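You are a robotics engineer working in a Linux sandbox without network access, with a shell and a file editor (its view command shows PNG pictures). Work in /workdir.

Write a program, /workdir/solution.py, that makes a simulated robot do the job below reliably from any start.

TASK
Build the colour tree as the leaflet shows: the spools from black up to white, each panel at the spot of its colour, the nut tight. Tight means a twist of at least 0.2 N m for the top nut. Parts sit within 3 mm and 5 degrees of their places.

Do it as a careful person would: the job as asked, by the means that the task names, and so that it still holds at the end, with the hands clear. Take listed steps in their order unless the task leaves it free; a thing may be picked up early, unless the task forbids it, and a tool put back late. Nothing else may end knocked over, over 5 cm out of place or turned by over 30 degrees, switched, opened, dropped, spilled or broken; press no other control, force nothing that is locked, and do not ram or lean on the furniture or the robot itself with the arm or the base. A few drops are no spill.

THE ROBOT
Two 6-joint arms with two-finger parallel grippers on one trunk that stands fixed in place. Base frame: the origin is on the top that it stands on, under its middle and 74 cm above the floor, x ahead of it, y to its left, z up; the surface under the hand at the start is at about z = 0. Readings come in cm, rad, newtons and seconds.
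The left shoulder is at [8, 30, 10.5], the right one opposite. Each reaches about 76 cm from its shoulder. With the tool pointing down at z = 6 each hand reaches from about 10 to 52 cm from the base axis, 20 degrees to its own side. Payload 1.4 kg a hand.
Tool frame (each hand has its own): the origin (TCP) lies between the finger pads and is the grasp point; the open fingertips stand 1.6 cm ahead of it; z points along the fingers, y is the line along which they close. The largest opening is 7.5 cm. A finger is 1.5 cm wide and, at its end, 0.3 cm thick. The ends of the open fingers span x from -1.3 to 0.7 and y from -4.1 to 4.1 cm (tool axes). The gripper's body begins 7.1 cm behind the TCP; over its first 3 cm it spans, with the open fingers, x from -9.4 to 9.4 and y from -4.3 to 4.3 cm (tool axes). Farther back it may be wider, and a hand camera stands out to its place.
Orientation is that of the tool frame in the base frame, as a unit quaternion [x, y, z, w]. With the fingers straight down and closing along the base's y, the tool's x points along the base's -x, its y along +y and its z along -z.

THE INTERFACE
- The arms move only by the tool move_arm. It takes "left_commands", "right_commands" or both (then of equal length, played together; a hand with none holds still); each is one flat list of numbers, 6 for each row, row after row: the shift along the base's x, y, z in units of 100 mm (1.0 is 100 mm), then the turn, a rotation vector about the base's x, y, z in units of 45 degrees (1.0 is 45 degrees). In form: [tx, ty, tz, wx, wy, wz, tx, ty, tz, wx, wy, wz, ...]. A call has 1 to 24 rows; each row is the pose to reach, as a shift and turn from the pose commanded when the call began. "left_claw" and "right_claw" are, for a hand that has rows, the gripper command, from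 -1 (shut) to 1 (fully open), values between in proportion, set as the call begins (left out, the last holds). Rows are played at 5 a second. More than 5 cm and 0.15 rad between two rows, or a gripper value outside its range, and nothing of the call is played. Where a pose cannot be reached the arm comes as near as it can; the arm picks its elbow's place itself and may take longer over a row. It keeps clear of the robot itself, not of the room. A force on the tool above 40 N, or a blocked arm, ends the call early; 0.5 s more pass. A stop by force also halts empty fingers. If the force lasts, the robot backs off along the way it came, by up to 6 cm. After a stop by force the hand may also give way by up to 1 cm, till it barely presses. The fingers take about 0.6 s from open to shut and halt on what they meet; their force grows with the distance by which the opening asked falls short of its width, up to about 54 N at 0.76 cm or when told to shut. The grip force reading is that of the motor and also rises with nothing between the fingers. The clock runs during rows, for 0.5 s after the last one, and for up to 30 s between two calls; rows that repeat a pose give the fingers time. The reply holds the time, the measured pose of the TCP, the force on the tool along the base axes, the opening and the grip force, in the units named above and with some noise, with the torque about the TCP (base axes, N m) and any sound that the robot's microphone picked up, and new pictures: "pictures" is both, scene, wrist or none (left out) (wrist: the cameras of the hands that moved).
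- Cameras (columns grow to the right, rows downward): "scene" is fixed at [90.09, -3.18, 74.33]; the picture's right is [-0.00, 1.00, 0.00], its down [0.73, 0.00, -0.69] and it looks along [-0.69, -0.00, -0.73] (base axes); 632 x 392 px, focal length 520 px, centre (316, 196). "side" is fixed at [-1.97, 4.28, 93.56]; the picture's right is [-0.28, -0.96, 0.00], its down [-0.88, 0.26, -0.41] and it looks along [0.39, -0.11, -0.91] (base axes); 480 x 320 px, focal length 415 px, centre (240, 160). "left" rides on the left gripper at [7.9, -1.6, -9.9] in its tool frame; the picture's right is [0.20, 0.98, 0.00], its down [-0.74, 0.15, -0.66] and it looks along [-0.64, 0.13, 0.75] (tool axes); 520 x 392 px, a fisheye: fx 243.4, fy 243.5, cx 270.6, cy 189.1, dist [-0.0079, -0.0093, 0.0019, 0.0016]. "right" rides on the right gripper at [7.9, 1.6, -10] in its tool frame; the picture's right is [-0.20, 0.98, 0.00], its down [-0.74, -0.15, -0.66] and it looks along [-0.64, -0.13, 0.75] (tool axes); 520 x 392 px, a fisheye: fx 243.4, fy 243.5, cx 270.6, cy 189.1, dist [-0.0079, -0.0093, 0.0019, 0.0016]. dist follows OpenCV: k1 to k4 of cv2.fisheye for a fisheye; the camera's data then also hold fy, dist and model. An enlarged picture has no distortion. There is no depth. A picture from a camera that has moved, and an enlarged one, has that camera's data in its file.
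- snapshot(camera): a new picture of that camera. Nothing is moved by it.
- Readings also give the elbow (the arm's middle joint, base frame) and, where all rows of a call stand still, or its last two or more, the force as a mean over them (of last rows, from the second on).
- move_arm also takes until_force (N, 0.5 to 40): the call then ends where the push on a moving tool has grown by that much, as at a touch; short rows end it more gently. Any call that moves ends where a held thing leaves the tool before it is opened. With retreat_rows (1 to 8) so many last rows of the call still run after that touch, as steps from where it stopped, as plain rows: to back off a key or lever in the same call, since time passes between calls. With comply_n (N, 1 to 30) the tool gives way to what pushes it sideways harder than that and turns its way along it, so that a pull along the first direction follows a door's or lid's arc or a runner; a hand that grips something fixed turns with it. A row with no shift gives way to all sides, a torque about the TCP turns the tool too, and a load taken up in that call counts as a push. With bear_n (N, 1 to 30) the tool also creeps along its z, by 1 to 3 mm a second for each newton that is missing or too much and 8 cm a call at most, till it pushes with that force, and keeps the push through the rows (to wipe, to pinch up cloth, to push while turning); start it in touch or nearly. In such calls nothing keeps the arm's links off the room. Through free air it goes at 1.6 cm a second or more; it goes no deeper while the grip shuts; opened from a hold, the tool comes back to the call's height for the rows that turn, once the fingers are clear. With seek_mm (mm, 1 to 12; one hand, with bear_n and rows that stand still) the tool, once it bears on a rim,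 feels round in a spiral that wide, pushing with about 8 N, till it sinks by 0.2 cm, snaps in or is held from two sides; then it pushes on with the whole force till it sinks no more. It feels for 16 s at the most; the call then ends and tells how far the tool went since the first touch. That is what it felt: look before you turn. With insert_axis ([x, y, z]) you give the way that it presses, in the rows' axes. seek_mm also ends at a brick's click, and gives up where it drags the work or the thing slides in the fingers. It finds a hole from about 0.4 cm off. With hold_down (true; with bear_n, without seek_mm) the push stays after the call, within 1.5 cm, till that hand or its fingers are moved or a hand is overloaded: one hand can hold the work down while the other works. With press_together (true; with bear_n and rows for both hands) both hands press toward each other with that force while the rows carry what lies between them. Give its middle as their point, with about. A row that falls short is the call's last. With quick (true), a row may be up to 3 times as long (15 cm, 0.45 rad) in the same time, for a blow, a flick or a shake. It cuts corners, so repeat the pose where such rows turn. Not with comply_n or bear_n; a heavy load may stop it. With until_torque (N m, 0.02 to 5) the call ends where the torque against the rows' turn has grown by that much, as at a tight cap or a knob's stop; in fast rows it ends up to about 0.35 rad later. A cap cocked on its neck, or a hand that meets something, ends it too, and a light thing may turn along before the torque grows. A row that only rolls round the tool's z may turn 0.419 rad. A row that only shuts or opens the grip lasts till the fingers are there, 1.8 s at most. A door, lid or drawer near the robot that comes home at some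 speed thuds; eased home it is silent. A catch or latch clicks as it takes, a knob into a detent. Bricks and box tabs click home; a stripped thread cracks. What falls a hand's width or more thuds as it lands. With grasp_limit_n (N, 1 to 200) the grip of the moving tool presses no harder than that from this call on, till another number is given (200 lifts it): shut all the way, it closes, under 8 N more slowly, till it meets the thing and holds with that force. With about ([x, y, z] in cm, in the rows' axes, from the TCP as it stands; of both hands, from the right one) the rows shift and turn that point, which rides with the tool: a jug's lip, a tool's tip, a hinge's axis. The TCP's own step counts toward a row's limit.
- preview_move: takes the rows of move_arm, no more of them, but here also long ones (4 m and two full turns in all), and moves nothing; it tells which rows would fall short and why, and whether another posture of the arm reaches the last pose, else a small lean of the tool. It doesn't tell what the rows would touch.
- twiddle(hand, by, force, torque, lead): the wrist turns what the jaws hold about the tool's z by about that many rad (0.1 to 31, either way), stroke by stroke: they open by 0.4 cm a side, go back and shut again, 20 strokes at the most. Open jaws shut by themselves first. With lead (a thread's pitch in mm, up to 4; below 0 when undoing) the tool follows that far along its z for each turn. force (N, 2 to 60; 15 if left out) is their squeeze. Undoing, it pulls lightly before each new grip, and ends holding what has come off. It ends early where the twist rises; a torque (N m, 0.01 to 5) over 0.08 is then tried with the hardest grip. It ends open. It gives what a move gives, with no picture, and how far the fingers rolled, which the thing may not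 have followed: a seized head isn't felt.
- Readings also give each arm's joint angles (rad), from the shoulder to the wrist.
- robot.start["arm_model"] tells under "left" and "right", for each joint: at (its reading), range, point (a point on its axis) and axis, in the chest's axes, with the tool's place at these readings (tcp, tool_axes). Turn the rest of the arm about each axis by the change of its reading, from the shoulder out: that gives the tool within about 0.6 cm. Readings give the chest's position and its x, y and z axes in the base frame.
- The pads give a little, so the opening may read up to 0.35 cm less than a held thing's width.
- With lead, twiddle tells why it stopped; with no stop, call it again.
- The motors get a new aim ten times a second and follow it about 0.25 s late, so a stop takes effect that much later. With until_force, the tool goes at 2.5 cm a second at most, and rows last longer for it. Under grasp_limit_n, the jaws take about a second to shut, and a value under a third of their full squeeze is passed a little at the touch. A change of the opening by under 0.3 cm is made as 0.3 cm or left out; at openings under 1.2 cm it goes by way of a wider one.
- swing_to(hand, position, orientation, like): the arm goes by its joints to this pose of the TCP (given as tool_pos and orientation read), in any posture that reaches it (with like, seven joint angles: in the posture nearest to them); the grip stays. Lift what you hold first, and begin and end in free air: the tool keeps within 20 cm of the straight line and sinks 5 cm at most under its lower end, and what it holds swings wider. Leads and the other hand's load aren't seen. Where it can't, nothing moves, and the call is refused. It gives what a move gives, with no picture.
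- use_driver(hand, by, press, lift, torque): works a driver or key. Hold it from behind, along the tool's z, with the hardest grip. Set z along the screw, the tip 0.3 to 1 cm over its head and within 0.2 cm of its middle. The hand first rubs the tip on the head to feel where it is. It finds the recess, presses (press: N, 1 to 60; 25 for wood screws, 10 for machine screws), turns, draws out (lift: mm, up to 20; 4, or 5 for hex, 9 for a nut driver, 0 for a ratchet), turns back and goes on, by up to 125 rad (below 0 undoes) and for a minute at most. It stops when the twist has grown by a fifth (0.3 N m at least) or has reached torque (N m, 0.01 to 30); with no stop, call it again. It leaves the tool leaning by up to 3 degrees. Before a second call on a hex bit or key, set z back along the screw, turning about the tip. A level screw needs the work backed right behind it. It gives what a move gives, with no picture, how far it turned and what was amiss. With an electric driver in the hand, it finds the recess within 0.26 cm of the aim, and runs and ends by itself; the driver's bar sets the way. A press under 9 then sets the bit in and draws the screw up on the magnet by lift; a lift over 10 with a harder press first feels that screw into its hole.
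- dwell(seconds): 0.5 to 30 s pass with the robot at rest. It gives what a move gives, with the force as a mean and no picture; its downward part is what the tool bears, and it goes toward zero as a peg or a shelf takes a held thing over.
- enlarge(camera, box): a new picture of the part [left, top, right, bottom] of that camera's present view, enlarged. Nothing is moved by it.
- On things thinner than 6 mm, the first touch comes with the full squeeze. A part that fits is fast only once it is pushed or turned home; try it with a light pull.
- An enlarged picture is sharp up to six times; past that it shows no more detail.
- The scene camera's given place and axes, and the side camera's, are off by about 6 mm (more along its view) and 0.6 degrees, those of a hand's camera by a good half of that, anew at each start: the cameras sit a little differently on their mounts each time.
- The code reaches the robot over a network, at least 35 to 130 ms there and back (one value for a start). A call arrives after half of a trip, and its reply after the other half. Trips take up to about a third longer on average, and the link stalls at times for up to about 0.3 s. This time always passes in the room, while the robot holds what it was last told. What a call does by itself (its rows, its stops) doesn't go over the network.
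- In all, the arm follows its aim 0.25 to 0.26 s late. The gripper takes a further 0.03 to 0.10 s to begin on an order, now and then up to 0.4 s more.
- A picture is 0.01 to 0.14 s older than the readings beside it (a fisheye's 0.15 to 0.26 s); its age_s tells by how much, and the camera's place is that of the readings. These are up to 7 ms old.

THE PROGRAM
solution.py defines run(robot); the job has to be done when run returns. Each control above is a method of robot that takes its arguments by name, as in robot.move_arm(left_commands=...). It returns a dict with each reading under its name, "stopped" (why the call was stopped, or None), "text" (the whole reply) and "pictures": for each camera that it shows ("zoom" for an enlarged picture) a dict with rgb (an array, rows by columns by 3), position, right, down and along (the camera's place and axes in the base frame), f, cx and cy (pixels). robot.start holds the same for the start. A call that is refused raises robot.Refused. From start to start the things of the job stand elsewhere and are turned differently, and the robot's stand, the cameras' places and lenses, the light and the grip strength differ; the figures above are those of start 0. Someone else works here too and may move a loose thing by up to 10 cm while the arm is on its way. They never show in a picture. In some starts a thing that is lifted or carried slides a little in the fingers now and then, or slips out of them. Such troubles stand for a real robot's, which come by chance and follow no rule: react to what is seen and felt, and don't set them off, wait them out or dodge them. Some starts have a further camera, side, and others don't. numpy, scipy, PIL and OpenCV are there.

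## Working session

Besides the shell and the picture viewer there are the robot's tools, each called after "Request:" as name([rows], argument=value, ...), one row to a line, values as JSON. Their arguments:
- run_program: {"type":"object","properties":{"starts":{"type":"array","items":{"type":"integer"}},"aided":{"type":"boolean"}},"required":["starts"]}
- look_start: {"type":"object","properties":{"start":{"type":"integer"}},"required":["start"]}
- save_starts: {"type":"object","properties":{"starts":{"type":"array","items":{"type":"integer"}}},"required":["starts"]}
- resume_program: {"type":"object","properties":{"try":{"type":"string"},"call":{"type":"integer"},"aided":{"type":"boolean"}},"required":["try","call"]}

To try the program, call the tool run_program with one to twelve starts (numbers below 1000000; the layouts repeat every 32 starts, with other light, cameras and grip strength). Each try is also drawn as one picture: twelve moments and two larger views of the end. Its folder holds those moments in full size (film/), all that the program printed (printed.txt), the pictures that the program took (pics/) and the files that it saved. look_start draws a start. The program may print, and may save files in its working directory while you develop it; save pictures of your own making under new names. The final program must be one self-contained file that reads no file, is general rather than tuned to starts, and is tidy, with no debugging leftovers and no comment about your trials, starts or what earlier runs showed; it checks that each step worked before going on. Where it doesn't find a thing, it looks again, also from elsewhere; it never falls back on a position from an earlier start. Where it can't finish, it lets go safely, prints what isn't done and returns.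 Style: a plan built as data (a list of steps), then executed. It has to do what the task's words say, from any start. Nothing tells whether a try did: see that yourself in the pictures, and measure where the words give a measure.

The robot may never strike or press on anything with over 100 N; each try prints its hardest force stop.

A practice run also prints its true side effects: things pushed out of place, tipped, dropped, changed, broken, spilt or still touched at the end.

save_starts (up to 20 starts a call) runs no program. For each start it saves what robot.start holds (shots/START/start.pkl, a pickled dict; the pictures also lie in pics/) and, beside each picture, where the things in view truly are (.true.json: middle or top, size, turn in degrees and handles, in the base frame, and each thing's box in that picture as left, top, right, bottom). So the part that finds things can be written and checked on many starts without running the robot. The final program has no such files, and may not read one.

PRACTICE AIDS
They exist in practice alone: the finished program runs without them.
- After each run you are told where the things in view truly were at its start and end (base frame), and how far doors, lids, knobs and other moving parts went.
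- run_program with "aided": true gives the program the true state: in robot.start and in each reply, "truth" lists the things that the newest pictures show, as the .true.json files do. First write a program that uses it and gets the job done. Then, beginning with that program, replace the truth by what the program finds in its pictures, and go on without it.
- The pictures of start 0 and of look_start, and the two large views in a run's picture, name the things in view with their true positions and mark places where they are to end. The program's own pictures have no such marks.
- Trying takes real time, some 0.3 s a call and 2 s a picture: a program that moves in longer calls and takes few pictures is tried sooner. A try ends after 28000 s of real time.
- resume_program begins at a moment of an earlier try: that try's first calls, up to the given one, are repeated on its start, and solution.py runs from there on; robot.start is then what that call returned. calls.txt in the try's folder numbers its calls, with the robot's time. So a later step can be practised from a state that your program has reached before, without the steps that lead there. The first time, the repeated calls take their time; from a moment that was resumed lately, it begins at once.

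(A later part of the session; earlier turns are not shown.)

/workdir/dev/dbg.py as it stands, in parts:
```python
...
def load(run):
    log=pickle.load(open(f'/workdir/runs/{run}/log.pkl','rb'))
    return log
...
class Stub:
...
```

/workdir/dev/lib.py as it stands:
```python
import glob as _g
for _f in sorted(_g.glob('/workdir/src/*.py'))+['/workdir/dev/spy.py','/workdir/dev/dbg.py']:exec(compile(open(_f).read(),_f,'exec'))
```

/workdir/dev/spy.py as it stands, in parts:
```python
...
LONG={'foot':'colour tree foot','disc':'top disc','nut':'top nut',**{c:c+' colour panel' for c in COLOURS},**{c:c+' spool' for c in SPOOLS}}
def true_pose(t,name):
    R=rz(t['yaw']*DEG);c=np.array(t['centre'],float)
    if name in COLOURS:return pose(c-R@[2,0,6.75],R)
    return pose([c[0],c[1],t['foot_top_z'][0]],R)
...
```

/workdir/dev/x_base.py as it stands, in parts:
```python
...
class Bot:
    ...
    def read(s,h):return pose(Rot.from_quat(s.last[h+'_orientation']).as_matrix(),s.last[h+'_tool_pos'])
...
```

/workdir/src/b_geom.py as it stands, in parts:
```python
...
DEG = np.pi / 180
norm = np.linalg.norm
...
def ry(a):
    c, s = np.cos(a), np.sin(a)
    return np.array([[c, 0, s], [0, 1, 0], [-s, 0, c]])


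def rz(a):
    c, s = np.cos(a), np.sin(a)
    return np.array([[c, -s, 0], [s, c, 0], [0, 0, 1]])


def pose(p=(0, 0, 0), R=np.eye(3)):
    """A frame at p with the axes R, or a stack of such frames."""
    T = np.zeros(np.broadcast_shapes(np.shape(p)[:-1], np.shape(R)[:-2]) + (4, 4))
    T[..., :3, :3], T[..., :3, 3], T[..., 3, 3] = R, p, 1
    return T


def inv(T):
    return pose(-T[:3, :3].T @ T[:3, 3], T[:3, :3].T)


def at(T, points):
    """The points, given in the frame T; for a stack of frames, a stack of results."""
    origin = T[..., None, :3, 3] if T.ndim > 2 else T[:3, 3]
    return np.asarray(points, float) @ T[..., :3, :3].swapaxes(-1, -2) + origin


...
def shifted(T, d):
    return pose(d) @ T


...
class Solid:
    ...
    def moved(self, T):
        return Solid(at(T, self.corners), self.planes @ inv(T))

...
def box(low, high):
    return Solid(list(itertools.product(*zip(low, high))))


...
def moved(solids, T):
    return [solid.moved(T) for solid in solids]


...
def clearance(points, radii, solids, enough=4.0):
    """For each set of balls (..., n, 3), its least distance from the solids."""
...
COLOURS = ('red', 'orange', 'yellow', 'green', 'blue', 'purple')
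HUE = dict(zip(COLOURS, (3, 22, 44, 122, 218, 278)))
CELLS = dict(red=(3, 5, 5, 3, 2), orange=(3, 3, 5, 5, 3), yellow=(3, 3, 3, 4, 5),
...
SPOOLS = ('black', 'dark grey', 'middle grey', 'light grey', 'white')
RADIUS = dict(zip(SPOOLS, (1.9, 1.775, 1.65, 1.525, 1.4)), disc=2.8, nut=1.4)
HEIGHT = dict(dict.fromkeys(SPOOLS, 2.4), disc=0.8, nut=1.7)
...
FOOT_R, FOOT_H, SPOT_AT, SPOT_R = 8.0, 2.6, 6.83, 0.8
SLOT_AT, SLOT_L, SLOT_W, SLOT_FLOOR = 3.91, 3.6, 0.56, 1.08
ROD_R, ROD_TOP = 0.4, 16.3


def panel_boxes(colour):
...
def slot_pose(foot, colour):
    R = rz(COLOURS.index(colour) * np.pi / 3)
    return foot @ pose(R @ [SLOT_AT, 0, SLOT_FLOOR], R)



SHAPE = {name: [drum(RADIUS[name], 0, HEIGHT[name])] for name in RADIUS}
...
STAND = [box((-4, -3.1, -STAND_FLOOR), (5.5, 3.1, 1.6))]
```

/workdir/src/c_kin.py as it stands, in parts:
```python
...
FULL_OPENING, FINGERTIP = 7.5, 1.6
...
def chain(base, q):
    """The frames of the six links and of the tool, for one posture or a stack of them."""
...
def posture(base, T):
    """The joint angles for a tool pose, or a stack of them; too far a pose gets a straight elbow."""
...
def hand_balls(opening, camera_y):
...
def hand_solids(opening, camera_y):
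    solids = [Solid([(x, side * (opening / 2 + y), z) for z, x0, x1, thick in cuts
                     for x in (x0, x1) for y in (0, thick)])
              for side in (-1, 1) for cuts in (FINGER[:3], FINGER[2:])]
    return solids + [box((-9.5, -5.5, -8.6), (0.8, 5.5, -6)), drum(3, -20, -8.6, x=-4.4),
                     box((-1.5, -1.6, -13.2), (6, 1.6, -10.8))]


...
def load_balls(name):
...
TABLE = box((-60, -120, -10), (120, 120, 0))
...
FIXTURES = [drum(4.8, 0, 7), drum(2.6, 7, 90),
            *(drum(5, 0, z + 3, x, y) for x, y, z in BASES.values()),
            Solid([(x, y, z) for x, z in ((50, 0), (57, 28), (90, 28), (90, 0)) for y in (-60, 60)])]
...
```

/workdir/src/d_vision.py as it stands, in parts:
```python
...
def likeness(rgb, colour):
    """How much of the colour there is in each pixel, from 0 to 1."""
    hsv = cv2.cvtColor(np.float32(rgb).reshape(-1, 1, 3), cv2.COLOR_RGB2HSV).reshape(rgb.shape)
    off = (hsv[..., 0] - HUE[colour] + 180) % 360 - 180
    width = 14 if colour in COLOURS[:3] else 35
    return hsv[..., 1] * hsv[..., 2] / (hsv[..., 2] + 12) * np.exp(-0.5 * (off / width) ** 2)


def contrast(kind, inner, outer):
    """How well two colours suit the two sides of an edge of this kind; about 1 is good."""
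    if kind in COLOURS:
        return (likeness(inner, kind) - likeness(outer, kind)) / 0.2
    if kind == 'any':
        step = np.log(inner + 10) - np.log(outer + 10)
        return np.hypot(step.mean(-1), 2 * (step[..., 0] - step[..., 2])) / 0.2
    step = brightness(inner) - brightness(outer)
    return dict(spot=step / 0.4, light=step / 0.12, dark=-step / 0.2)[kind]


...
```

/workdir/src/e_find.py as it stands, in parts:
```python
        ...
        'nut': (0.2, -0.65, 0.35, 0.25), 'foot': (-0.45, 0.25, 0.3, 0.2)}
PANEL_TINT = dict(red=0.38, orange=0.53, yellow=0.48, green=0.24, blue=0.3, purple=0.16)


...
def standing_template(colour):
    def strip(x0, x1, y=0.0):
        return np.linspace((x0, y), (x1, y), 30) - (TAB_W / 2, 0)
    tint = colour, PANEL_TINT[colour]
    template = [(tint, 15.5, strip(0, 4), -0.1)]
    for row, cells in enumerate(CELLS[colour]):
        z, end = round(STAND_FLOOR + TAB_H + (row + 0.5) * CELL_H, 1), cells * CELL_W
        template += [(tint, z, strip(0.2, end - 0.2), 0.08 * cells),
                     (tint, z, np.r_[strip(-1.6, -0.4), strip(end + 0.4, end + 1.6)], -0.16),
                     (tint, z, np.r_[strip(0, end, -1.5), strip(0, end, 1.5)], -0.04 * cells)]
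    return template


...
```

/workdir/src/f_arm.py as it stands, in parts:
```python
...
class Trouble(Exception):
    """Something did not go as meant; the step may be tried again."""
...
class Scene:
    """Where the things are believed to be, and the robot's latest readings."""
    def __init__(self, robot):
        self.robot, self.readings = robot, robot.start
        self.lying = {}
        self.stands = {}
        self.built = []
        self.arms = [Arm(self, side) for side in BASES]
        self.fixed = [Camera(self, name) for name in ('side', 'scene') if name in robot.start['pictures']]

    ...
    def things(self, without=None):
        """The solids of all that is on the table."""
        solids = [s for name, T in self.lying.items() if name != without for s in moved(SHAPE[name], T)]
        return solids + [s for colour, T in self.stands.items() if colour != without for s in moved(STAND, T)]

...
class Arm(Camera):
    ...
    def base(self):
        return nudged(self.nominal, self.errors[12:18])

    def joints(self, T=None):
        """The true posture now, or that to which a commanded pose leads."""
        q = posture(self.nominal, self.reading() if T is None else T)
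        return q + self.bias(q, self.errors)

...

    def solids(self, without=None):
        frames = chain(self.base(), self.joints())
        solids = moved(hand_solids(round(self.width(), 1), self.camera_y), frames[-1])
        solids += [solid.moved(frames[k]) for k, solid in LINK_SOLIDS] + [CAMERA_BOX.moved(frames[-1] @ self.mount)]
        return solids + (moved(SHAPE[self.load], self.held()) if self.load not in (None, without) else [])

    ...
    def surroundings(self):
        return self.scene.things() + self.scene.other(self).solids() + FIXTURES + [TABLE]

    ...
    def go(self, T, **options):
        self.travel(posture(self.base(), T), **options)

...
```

```bash
cd /workdir; python3 - <<'E'
s=open('/workdir/src/b_geom.py').read()
s=s.replace("HUE = dict(zip(COLOURS, (3, 22, 44, 122, 218, 278)))","""# Each colour's hue, how far that may vary, and the least strength that it has on a panel.
TINT = dict(red=(6, 13, 0.38), orange=(22, 12, 0.53), yellow=(43, 14, 0.48),
            green=(122, 40, 0.24), blue=(218, 30, 0.3), purple=(285, 42, 0.16))""")
open('/workdir/src/b_geom.py','w').write(s)
s=open('/workdir/src/d_vision.py').read()
a=s.index("    off = (hsv");b=s.index("def contrast")
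s=s[:a]+'''    hue, width, _ = TINT[colour]
    off = np.square(((hsv[..., 0] - hue + 180) % 360 - 180) / width)
    return hsv[..., 1] * hsv[..., 2] / (hsv[..., 2] + 12) * np.exp(-0.5 * np.square(off.clip(0, 9)))


'''+s[b:]
s=s.replace("likeness(outer, kind)) / 0.2","likeness(outer, kind)) / min(0.2, 0.6 * TINT[kind][2])")
open('/workdir/src/d_vision.py','w').write(s)
s=open('/workdir/src/e_find.py').read()
s=s.replace("PANEL_TINT = dict(red=0.38, orange=0.53, yellow=0.48, green=0.24, blue=0.3, purple=0.16)\n","").replace("PANEL_TINT[colour]","TINT[colour][2]")
open('/workdir/src/e_find.py','w').write(s)
E
cat > src/g_grasp.py <<'E'


# ---------------------------------------------------------------- choosing how to hold a part
# A hold is the tool's pose in the part's frame. A way is a few tool poses that must all be free.

YAWS = pose(R=np.array([rz(a) for a in np.radians(np.arange(0, 360, 12))]))
TIP_ABOVE = dict(dict.fromkeys(SPOOLS, 0.5), disc=0.0, nut=0.55)
PANEL_OPENING, PANEL_RELEASE = 3.0, 1.8
HAND_OVER_COST = 0.8


def opening_for(name):
    return PANEL_OPENING if name in COLOURS else min(FULL_OPENING, 2 * RADIUS[name] + 2.2)


def round_hold(name, tilt):
    R = ry(np.pi - tilt)
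    return pose((0, 0, TIP_ABOVE[name]) - R @ (0.6, 0, FINGERTIP), R)


def backed(tools, distance):
    """Where the tool stands before it moves in to a hold, and after it has let go."""
    return tools @ pose(-distance * Z)


@functools.lru_cache
def panel_holds(colour):
    """Holds with both pads well on the panel's faces, and what each is worth for pushing it home."""
    upper = itertools.product(np.arange(-60, 76, 15), np.arange(-1, 4, 0.8), np.arange(12.6, 6, -1.1))
    lower = itertools.product((-135, -90, 90, 135, 180), (-0.5, 1.5), (1.5, 3, 5, 8))
    holds = np.array([pose((x, 0, z), ry(np.pi - a * DEG) @ rz(roll))
                      for a, x, z in (*upper, *lower) for roll in (0, np.pi)])
    pads = at(holds, [(0, 0, 1.3), (-1.2, 0, 0), (0.6, 0, 0), (0, 0, -0.5)])
    on_face = (clearance(pads[:, :, None], 0, SHAPE[colour]) < 0.01).all(-1)
    body = hand_solids(PANEL_OPENING, 0)[4:] + [box((6, -3, -13), (11, 3, -8))]
    balls = load_balls(colour)
    free = clearance(at(np.linalg.inv(holds), balls[:, :3]), balls[:, 3], body) > 1.3
    holds = holds[on_face & free]
    depth = (clearance(at(holds, [(-0.5, 0, -1.3), (-0.5, 0, -2.2)])[:, :, None], 0, SHAPE[colour]) < 0.01).sum(-1)
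    return holds, 0.08 * depth - 0.1 * (np.abs(holds[:, 0, 3]) - 0.5).clip(0)


def beside(hold, holds):
    """For each of the holds, whether a second hand has room there while one hand is at `hold`."""
    balls = hand_balls(PANEL_OPENING, 0)
    balls = balls[balls[:, 1] >= 0]
    hand = hand_solids(PANEL_OPENING, 0)[2:] + [box((6, -3, -13), (10.5, 3, -8.3))]
    return clearance(at(inv(hold) @ holds, balls[:, :3]), balls[:, 3], hand, 1.3) > 1.2


@functools.lru_cache
def hold_pairs(colour):
    holds = panel_holds(colour)[0]
    return np.array([beside(hold, holds) for hold in holds])


def merit(arm, ways, solids, opening):
    """For each way, how comfortably the arm follows it: up to 1.5, or -inf if it cannot."""
    q = posture(arm.base(), np.stack(np.broadcast_arrays(*ways), -3))
    room = arm.room(q).min(-1) / 0.2
    free = np.zeros(room.shape)
    if (room > 0).any():
        free[room > 0] = arm.clearance(q[room > 0], solids, opening).min(-1)
    least = np.minimum(room, free)
    return np.where(least > 0.05, least.clip(0, 1) + 0.1 * room.clip(0, 2.5) + 0.1 * free.clip(0, 2.5), -np.inf)


def obstacles(arm, name):
    return arm.scene.things(name) + arm.scene.fixtures


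def approach(name, tools):
    """The place from which the hand looks at a part before it takes it."""
    return backed(tools, 5.5) if name in COLOURS else shifted(backed(tools, 3), 3 * Z)


def pick_merit(arm, name, tools):
    solids = obstacles(arm, name) + ([TABLE] if name in COLOURS else [])
    return merit(arm, [approach(name, tools), tools, shifted(tools, 3 * Z)], solids, opening_for(name))


def slot_entry(slot):
    """Where a panel begins its way into the slot: above it and a little away from the trunk."""
    return slot @ pose((1.5, 0, FOOT_H - SLOT_FLOOR + 1.5))


def slot_merit(arm, colour, holds):
    slot = slot_pose(arm.scene.lying['foot'], colour)
    ways = [slot_entry(slot) @ holds, shifted(slot @ holds, 2.2 * Z), slot @ holds, backed(slot @ holds, 3.5)]
    return merit(arm, ways, obstacles(arm, colour) + [TABLE], PANEL_RELEASE)


def rod_merit(arm, name, holds):
    """For each hold, and each turn of the part about the rod."""
    tools = arm.scene.lying['foot'] @ YAWS @ holds[..., None, :, :]
    ways = [shifted(tools, z * Z) for z in (ROD_TOP + 1.8, max(SEAT[name], 12.2))]
    solids = [s for s in obstacles(arm, name) if norm(s.centre[:2] - arm.scene.lying['foot'][:2, 3]) > 0.5]
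    return merit(arm, ways, solids, opening_for(name))


def panel_values(scene, colour, hand_overs):
    """For each arm and hold, how good the best way into the slot is, with so many hand-overs at most."""
    holds, worth = panel_holds(colour)
    values = np.array([slot_merit(arm, colour, holds) + worth for arm in scene.arms])
    for _ in range(hand_overs):
        passed = np.where(hold_pairs(colour), values[::-1, None], -np.inf).max(-1)
        values = np.maximum(values, np.minimum(passed, 1.5) + 0.5 * worth - HAND_OVER_COST)
    return values


def choose_panel_pick(scene, colour):
    holds = panel_holds(colour)[0]
    picks = np.array([pick_merit(arm, colour, scene.lying[colour] @ holds) for arm in scene.arms])
    for hand_overs in (0, 3):
        total = picks + panel_values(scene, colour, hand_overs)
        if total.max() > 3 - HAND_OVER_COST:
            break
    side, k = np.unravel_index(total.argmax(), total.shape)
    if np.isinf(total[side, k]):
        raise Trouble('no hand can reach it')
    return scene.arms[side], holds[k]


def choose_meeting(giver, taker):
    """The taker's hold on the giver's panel, and the panel's pose in free air for the hand-over."""
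    scene, colour, given = giver.scene, giver.load, inv(giver.grip)
    holds = panel_holds(colour)[0]
    values = np.where(beside(given, holds), panel_values(scene, colour, 2)[scene.arms.index(taker)], -np.inf)
    rng, n = np.random.default_rng(2), 5000
    places = pose(rng.uniform((20, -14, 24), (38, 14, 38), (n, 3)), Rotation.random(n, rng).as_matrix()) @ pose(-7 * Z)
    solids = scene.things() + scene.fixtures
    gives = merit(giver, [places @ given, backed(places @ given, 5.5)], solids, PANEL_OPENING)
    places, gives = places[gives > 1.2], gives[gives > 1.2]
    for k in np.argsort(-values)[:min(30, np.isfinite(values).sum())]:
        takes = merit(taker, [places @ holds[k], backed(places @ holds[k], 5.5)], solids, PANEL_OPENING)
        total = gives + takes - 0.01 * places[:, 2, 3]
        for j in np.argsort(-total)[:min(8, (takes > 1.1).sum())]:
            other = giver.solids(colour, posture(giver.base(), places[j] @ given))
            if taker.clearance(posture(taker.base(), places[j] @ holds[k]), other, PANEL_OPENING) > 0.6:
                return holds[k], places[j]
    raise Trouble('there is no way to hand it over')


def choose_round_pick(scene, name, T):
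    """The best arm and hold for a round part at T, and whether that arm can also put it on the rod."""
    holds = np.array([round_hold(name, tilt * DEG) for tilt in (10, 18, 25, 31, 37, 42)])
    picks = np.array([pick_merit(arm, name, T @ YAWS @ holds[:, None]) for arm in scene.arms])
    places = np.array([rod_merit(arm, name, holds).max(-1, keepdims=True) for arm in scene.arms])
    direct = (picks + places).max() > 1.5
    total = picks + places if direct else picks
    side, k, yaw = np.unravel_index(total.argmax(), total.shape)
    if np.isinf(total.max()):
        raise Trouble('no hand can reach it')
    return scene.arms[side], YAWS[yaw] @ holds[k], direct
E
python3 - <<'E'
s=open('/workdir/src/b_geom.py').read()
s=s.replace("ROD_R, ROD_TOP = 0.4, 16.3\n","ROD_R, ROD_TOP = 0.4, 16.3\nSEAT = dict(zip(HEIGHT, itertools.accumulate(HEIGHT.values(), initial=FOOT_H)))\n")
open('/workdir/src/b_geom.py','w').write(s)
s=open('/workdir/src/f_arm.py').read()
s=s.replace("        self.built = []\n","        self.built = []\n        self.fixtures = list(FIXTURES)\n")
s=s.replace("self.scene.other(self).solids() + FIXTURES + [TABLE]","self.scene.other(self).solids() + self.scene.fixtures + [TABLE]")
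s=s.replace('''    def solids(self, without=None):
        frames = chain(self.base(), self.joints())''','''    def solids(self, without=None, q=None):
        frames = chain(self.base(), self.joints() if q is None else q)''')
s=s.replace("for s in moved(STAND, T)]","for s in moved(STAND, T)]").replace("for colour, T in self.stands.items() if colour != without for s in moved(STAND, T)]","for T in self.stands.values() for s in moved(STAND, T)]")
open('/workdir/src/f_arm.py','w').write(s)
E
cat > dev/m14.py <<'E'
exec(open('dev/lib.py').read())
def world(s):
    th={}
    for f in glob.glob(f'shots/{s}/pics/*.true.json'):
        for t in json.load(open(f))['things']:th[t['name']]=t
    sc=Scene(Stub(pickle.load(open(f'shots/{s}/start.pkl','rb'))));sc.lying={n:true_pose(th[l],n) for n,l in LONG.items() if l in th}
    sc.stands={c:sc.lying[c] for c in COLOURS if c in sc.lying};return sc
def desc(h):return f"{np.degrees(np.arctan2(h[0,2],-h[2,2])):.0f}{'+' if h[1,1]>0 else '-'}"
if __name__=='__main__':
  print({c:len(panel_holds(c)[0]) for c in COLOURS})
  for s in map(int,sys.argv[1:]):
    sc=world(s);o=[];t=time.time();foot=sc.lying['foot']
    for n in SPOOLS+('yellow','orange','red','purple','blue','green','disc','nut'):
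        if n not in sc.lying:o.append(n[:3]+'?');continue
        try:
            if n in RADIUS:
                arm,h,direct=choose_round_pick(sc,n,sc.lying[n])
                o.append(f"{arm.name[0]}{np.degrees(np.arccos(-h[2,2])):.0f}:{pick_merit(arm,n,sc.lying[n]@h[None])[0]:.1f}"+(f"/{rod_merit(arm,n,h).max():.1f}" if direct else 'R'))
                sc.lying[n]=shifted(foot,SEAT[n]*Z)
            else:
                arm,h=choose_panel_pick(sc,n);d=f"{n[:3]} {arm.name[0]}{desc(h)}:{pick_merit(arm,n,sc.lying[n]@h[None])[0]:.1f}";del sc.lying[n]
                for k in range(4):
                    m=slot_merit(arm,n,h[None])[0]
                    if m>0:break
                    arm.load,arm.grip=n,inv(h);h,P=choose_meeting(arm,sc.other(arm));arm.load=None;arm=sc.other(arm);d+=f">{arm.name[0]}{desc(h)}"
                o.append(d+f"/{m:.1f}");sc.lying[n]=slot_pose(foot,n)
        except Trouble as e:o.append(f'{n} FAIL {e}')
    print(s,' '.join(o),round(time.time()-t))
E
export OMP_NUM_THREADS=1 OPENBLAS_NUM_THREADS=1; python3 dev/m14.py 0 1 2 3 4 5 6 7 & python3 dev/m14.py 8 9 10 11 12 13 14 15 > /tmp/o1; wait; cat /tmp/o1
```

```text
{'red': 351, 'orange': 433, 'yellow': 418, 'green': 391, 'blue': 352, 'purple': 317}
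0 l37:1.5/1.5 r37:1.5/1.5 r37:1.4/1.5 l37:1.5/1.5 r37:1.5/1.5 yel r30+:1.5>l-135+>r-30+/0.8 ora l60+:1.4>r-60-/1.4 red r45+:1.4>l-60-/1.5 pur l45+:1.5>r180+>l-60-/1.4 blu l45+:1.5>r-60+>l135->r30+/1.1 gre r30+:1.5/0.9 r42:1.5/1.4 r37:1.4/1.4 14
1 l37:1.5/1.5 r42:1.5/1.5 l37:1.5/1.5 l37:1.5/1.5 l37:1.5/1.5 yel r45+:1.5/1.0 ora l30+:1.5/1.4 red l75+:1.4>r-45-/1.4 pur l60+:1.5>r-60-/1.5 blu l30+:1.5>r-135->l-45-/1.3 gre r60+:1.5>l-45+/1.4 r42:1.5/1.3 l37:1.5/1.4 5
2 l37:1.5/1.5 l10:0.6R l37:1.5/1.5 l37:1.5/1.5 l31:1.4/1.5 yel l60+:1.5>r-60-/1.5 ora l45+:1.5>r180+>l-45-/1.3 red l45+:1.5>r180+>l15+/0.5 pur l30+:1.4/1.1 blu l15+:1.4/1.2 gre l30+:1.4/0.8 l37:1.4/1.4 l37:1.5/1.4 2
3 l37:1.5/1.5 r37:1.5/1.5 l42:1.5/1.5 l37:1.5/1.5 r42:0.5/1.5 yel r30+:1.5/1.3 ora l30+:1.4/1.4 red r30+:1.5>l135->r-30-/1.3 pur l60+:1.5>r-60-/1.4 blu l60+:1.4>r-45+/1.0 gre r30+:1.5/1.0 disc FAIL no hand can reach it l37:1.5/1.4 2
4 l37:1.5/1.5 r42:1.5/1.5 l37:1.5/1.5 r42:1.5/1.5 r42:1.4/1.5 yel l75+:1.5>r-135+>l30+/1.3 ora l45+:1.4>r-60-/1.4 red l75+:1.5>r-60-/1.5 pur l30+:1.5>r180+>l-45-/1.4 blu l30+:1.5>r-135+>l0+/0.3 gre l45+:1.5/0.5 l37:1.4/1.4 l37:1.5/1.4 3
5 l31:1.3/1.5 l37:1.4/1.5 l37:1.5/1.5 l37:1.4/1.5 l37:1.5/1.5 yel r60+:1.5>l-60-/1.3 ora l60+:1.5>r180+>l-30-/1.3 red r75+:1.2>l-30+/1.2 pur l60+:1.5>r180+>l15+/1.2 blu l30+:1.4/1.2 gre r30+:1.5>l-135+>r-45-/1.4 l37:1.4/1.4 l37:1.5/1.4 3
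6 l31:1.5/1.5 l37:1.5/1.5 r31:1.4/1.5 l37:1.5/1.5 l37:1.5/1.5 yel r30+:1.5>l-135+>r-30-/1.2 ora l45+:1.5/1.4 red r15+:1.3/0.1 pur r75+:1.3>l-45-/1.3 blu r60+:1.5>l-60+/1.4 gre r15+:1.4/1.2 l37:1.4/1.4 r31:1.5/1.4 2
7 l37:1.5/1.5 l37:1.4/1.5 l37:1.5/1.5 l37:1.5/1.5 l37:1.4/1.5 yel r60+:1.4>l-45-/1.4 ora l30+:1.5>r180+>l-30+/1.3 red r45+:1.5>l-60+>r180+>l30+/1.0 pur l30+:1.5/1.2 blu l30+:1.5/1.0 gre r45+:1.5>l-60+/1.4 l37:1.5/1.4 r42:1.5/1.2 2
{'red': 351, 'orange': 433, 'yellow': 418, 'green': 391, 'blue': 352, 'purple': 317}
8 r25:0.4/1.4 r25:1.2/1.4 r37:1.4/1.5 r37:1.5/1.5 r25:1.2/1.4 yellow FAIL no hand can reach it ora l75+:0.6>r15+/1.2 red FAIL no hand can reach it pur l45+:1.5>r-60+>l180->r15+/1.1 blu l60+:1.5>r-60-/1.4 gre r0+:0.4>l-135->r-30-/1.3 r37:1.5/1.4 r37:1.5/1.4 17
9 l37:1.5/1.5 r37:1.5/1.5 l37:1.5/1.5 l37:1.5/1.5 r42:1.5/1.5 yel r30+:1.5>l-135+>r-45-/1.4 ora l30+:1.5>r180+>l-45-/1.3 red r60+:1.4>l-60-/1.4 pur l30+:1.5/1.0 blu l15+:1.4/1.2 gre r30+:1.5>l-135+>r-45-/1.4 l42:1.5/1.4 l37:1.5/1.4 3
10 l42:1.5/1.5 l42:1.5/1.5 l42:1.4/1.5 l42:1.5/1.5 r37:1.5/1.5 yel r45+:1.4>l-60-/1.5 ora l30+:1.5>r180+>l-45-/0.9 red r30+:1.5/1.1 purple FAIL no hand can reach it blu l45+:1.0>r-60-/1.3 gre r30+:1.5>l-60-/1.5 r42:1.5/1.4 r37:1.4/1.4 2
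11 l37:1.5/1.5 l37:1.4/1.5 l37:1.5/1.5 l31:1.4/1.5 r42:0.2/1.5 yel r45+:1.5/1.3 ora l30+:1.5/1.4 red r30+:1.5>l135->r-60-/1.4 pur l60+:1.5>r-60-/1.5 blu l30+:1.5>r-135->l-30-/1.3 gre r60+:1.5>l-45+/1.4 l37:1.4/1.4 l37:1.5/1.4 2
12 l37:1.5/1.5 l25:0.7/1.4 l37:1.5/1.5 l31:1.4/1.5 l31:1.4/1.5 yel r30+:1.5>l90+>r-135->l15+/1.3 ora l45+:1.4>r-60-/1.4 red r75+:1.3>l-45-/1.3 pur l30+:1.5>r180+>l-45-/1.3 blu l30+:1.5/1.0 gre l30+:0.6/1.0 l42:1.5/1.4 l37:1.5/1.4 2
13 l37:1.5/1.5 l37:1.5/1.5 l37:1.5/1.5 l42:1.4/1.5 l37:1.4/1.5 yel r60+:1.5>l-60-/1.5 ora l45+:1.5>r180+>l-45-/1.3 red l60-:1.3>r180+>l15+/0.3 pur l30+:1.4/1.1 blu l30+:1.5/1.2 gre l60+:1.4>r-60-/1.5 l37:1.4/1.4 l37:1.5/1.4 2
14 l42:1.5/1.5 r37:1.5/1.5 l37:1.5/1.5 l37:1.5/1.5 r37:1.5/1.5 yel r45+:1.5/1.4 ora l30+:1.4/0.4 red r30+:1.4/0.4 pur l30+:1.5/1.1 blu l45+:1.5>r-60-/1.4 gre r45+:1.4>l-60-/1.4 l37:1.5/1.4 r37:1.5/1.4 2
15 l31:1.5/1.5 l18:1.0/1.2 l42:1.4/1.5 l31:1.5/1.5 l31:1.4/1.5 yel l60+:1.5>r-60-/1.5 ora l60-:1.4>r180+>l-30-/1.3 red l30+:1.3/0.2 pur l30+:0.9/1.1 blu l15+:1.3/1.3 gre l30+:1.5/0.8 l37:1.4/1.3 l37:1.5/1.4 2
```

```bash
cd /workdir; wc -l src/*.py; cat src/a_head.py src/b_geom.py
```

```text
   15 src/a_head.py
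  212 src/b_geom.py
  136 src/c_kin.py
  282 src/d_vision.py
  104 src/e_find.py
  276 src/f_arm.py
  154 src/g_grasp.py
 1179 total
"""Builds the colour tree: five spools, six panels, the top disc and the nut.

Lengths are in cm and poses are 4x4 matrices in the base frame. The heavy foot is the
reference: each hand finds its own true pose from pictures of it, and a part is steered
to its place by what the hand's camera sees of both.
"""
import functools
import itertools

import cv2
import numpy as np
from scipy.ndimage import maximum_filter
from scipy.spatial import ConvexHull
from scipy.spatial.transform import Rotation


# ---------------------------------------------------------------- geometry

X, Y, Z = np.eye(3)
DEG = np.pi / 180
norm = np.linalg.norm


def rx(a):
    c, s = np.cos(a), np.sin(a)
    return np.array([[1, 0, 0], [0, c, -s], [0, s, c]])


def ry(a):
    c, s = np.cos(a), np.sin(a)
    return np.array([[c, 0, s], [0, 1, 0], [-s, 0, c]])


def rz(a):
    c, s = np.cos(a), np.sin(a)
    return np.array([[c, -s, 0], [s, c, 0], [0, 0, 1]])


def pose(p=(0, 0, 0), R=np.eye(3)):
    """A frame at p with the axes R, or a stack of such frames."""
    T = np.zeros(np.broadcast_shapes(np.shape(p)[:-1], np.shape(R)[:-2]) + (4, 4))
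    T[..., :3, :3], T[..., :3, 3], T[..., 3, 3] = R, p, 1
    return T


def inv(T):
    return pose(-T[:3, :3].T @ T[:3, 3], T[:3, :3].T)


def at(T, points):
    """The points, given in the frame T; for a stack of frames, a stack of results."""
    origin = T[..., None, :3, 3] if T.ndim > 2 else T[:3, 3]
    return np.asarray(points, float) @ T[..., :3, :3].swapaxes(-1, -2) + origin


def unit(v):
    return v / (norm(v, axis=-1, keepdims=True) + 1e-12)


def wrap(a):
    return (a + np.pi) % (2 * np.pi) - np.pi


def heading(v):
    return np.arctan2(v[1], v[0])


def turn(w):
    return cv2.Rodrigues(np.asarray(w, float))[0]


def rotvec(R):
    return Rotation.from_matrix(R).as_rotvec()


def lean(T):
    return np.arccos(np.clip(T[2, 2], -1, 1))


def shifted(T, d):
    return pose(d) @ T


def nudged(T, d):
    """T turned about its own origin by d[:3] and shifted by d[3:]."""
    return pose(T[:3, 3] + d[3:], turn(d[:3]) @ T[:3, :3])


def gap(A, B):
    """The nudge that takes B to A."""
    return np.r_[rotvec(A[:3, :3] @ B[:3, :3].T), A[:3, 3] - B[:3, 3]]


def swung(T, w, centre):
    R = turn(w)
    return pose(centre - R @ centre, R) @ T


def doubt(T, shift=0.0, tilt=0.0, pivot=None, axes=np.eye(3)):
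    """Covariance of a nudge of T: shifts along the axes, and turns about them at pivot."""
    arm = T[:3, 3] - (T[:3, 3] if pivot is None else pivot)
    turns = (axes * tilt).T
    rows = np.r_[np.c_[turns, np.cross(turns, arm)], np.c_[np.zeros((3, 3)), (axes * shift).T]]
    return rows.T @ rows + 1e-10 * np.eye(6)


BEVELS = unit(np.array([d for d in itertools.product((-1, 0, 1), repeat=3) if 0 < np.abs(d).sum() < 3]))


class Solid:
    """A convex body, given by its corners."""

    def __init__(self, corners, planes=None):
        self.corners = np.array(corners, float)
        if planes is None:
            normals = np.unique(np.r_[ConvexHull(self.corners).equations[:, :3], BEVELS].round(4), axis=0)
            planes = np.c_[normals, -(self.corners @ normals.T).max(0)]
        self.planes = planes
        self.centre = self.corners.mean(0)
        self.radius = norm(self.corners - self.centre, axis=1).max()

    def moved(self, T):
        return Solid(at(T, self.corners), self.planes @ inv(T))

    def distance(self, points):
        return (self.planes[:, :3] @ points.T + self.planes[:, 3:]).max(0)

    def hides(self, points, eye):
        rate = self.planes[:, :3] @ (eye - points).T
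        rate[np.abs(rate) < 1e-9] = 1e-9
        t = -(self.planes[:, :3] @ points.T + self.planes[:, 3:]) / rate
        return np.where(rate < 0, t, 0).max(0).clip(0) < np.where(rate > 0, t, 1).min(0).clip(None, 1)


def box(low, high):
    return Solid(list(itertools.product(*zip(low, high))))


def drum(radius, z0, z1, x=0.0, y=0.0):
    return Solid([(x + radius * np.cos(a), y + radius * np.sin(a), z)
                  for a in np.arange(16) * np.pi / 8 for z in (z0, z1)])


def moved(solids, T):
    return [solid.moved(T) for solid in solids]


def hidden(points, eye, solids, slack=0.12):
    """Which of the points lie behind any of the solids."""
    ends = points + unit(eye - points) * slack
    middle = ends.mean(0)
    spread = norm(ends - middle, axis=1).max()
    out = np.zeros(len(points), bool)
    for solid in solids:
        share = np.clip((solid.centre - eye) @ (middle - eye) / norm(middle - eye) ** 2, 0, 1)
        between = norm(eye + share * (middle - eye) - solid.centre) < solid.radius + spread
        if between and solid.distance(eye[None])[0] > 1.5:
            out |= solid.hides(ends, eye)
    return out


def clearance(points, radii, solids, enough=4.0):
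    """For each set of balls (..., n, 3), its least distance from the solids."""
    flat = points.reshape(-1, 3)
    radii = np.broadcast_to(radii, points.shape[:-1]).ravel()
    least = np.full(len(flat), enough)
    low, high = flat.min(0), flat.max(0)
    for solid in solids:
        reach = solid.radius + enough
        if norm(solid.centre - solid.centre.clip(low, high)) < reach + radii.max():
            d = flat - solid.centre
            near = np.flatnonzero(np.einsum('ij,ij->i', d, d) < (reach + radii) ** 2)
            least[near] = np.minimum(least[near], solid.distance(flat[near]) - radii[near])
    return least.reshape(points.shape[:-1]).min(-1)


# ---------------------------------------------------------------- the parts

COLOURS = ('red', 'orange', 'yellow', 'green', 'blue', 'purple')
# Each colour's hue, how far that may vary, and the least strength that it has on a panel.
TINT = dict(red=(6, 13, 0.38), orange=(22, 12, 0.53), yellow=(43, 14, 0.48),
            green=(122, 40, 0.24), blue=(218, 30, 0.3), purple=(285, 42, 0.16))
CELLS = dict(red=(3, 5, 5, 3, 2), orange=(3, 3, 5, 5, 3), yellow=(3, 3, 3, 4, 5),
             green=(3, 4, 5, 4, 2), blue=(4, 5, 4, 3, 2), purple=(5, 4, 3, 3, 2))
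CELL_W, CELL_H, TAB_W, TAB_H, THICK = 1.5, 2.4, 3.5, 1.5, 0.5
SPOOLS = ('black', 'dark grey', 'middle grey', 'light grey', 'white')
RADIUS = dict(zip(SPOOLS, (1.9, 1.775, 1.65, 1.525, 1.4)), disc=2.8, nut=1.4)
HEIGHT = dict(dict.fromkeys(SPOOLS, 2.4), disc=0.8, nut=1.7)
BORE = dict(dict.fromkeys(SPOOLS, 0.55), disc=0.5, nut=0.45)
NUT_COLLAR = 0.7
FOOT_R, FOOT_H, SPOT_AT, SPOT_R = 8.0, 2.6, 6.83, 0.8
SLOT_AT, SLOT_L, SLOT_W, SLOT_FLOOR = 3.91, 3.6, 0.56, 1.08
ROD_R, ROD_TOP = 0.4, 16.3
SEAT = dict(zip(HEIGHT, itertools.accumulate(HEIGHT.values(), initial=FOOT_H)))


def panel_boxes(colour):
    """A panel as boxes (low, high). Origin: middle of the tab's end; x outward, z up."""
    x0, y = -TAB_W / 2, THICK / 2
    boxes = [((x0, -y, 0), (-x0, y, TAB_H))]
    row = 0
    for cells, run in itertools.groupby(CELLS[colour]):
        top = row + len(list(run))
        boxes.append(((x0, -y, TAB_H + row * CELL_H), (x0 + cells * CELL_W, y, TAB_H + top * CELL_H)))
        row = top
    return np.array(boxes)


def panel_outline(colour):
    """The corners (x, z) of a panel, anticlockwise."""
    corners = [(-TAB_W / 2, 0)]
    for low, high in panel_boxes(colour):
        corners += [(high[0], low[2]), (high[0], high[2])]
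    return np.array(corners + [(-TAB_W / 2, corners[-1][1])])


def slot_pose(foot, colour):
    R = rz(COLOURS.index(colour) * np.pi / 3)
    return foot @ pose(R @ [SLOT_AT, 0, SLOT_FLOOR], R)



SHAPE = {name: [drum(RADIUS[name], 0, HEIGHT[name])] for name in RADIUS}
SHAPE.update({colour: [box(*b) for b in panel_boxes(colour)] for colour in COLOURS})
SHAPE['foot'] = [drum(FOOT_R, 0, FOOT_H), drum(ROD_R, FOOT_H, ROD_TOP)]
STAND_FLOOR = 0.6
STAND = [box((-4, -3.1, -STAND_FLOOR), (5.5, 3.1, 1.6))]
```

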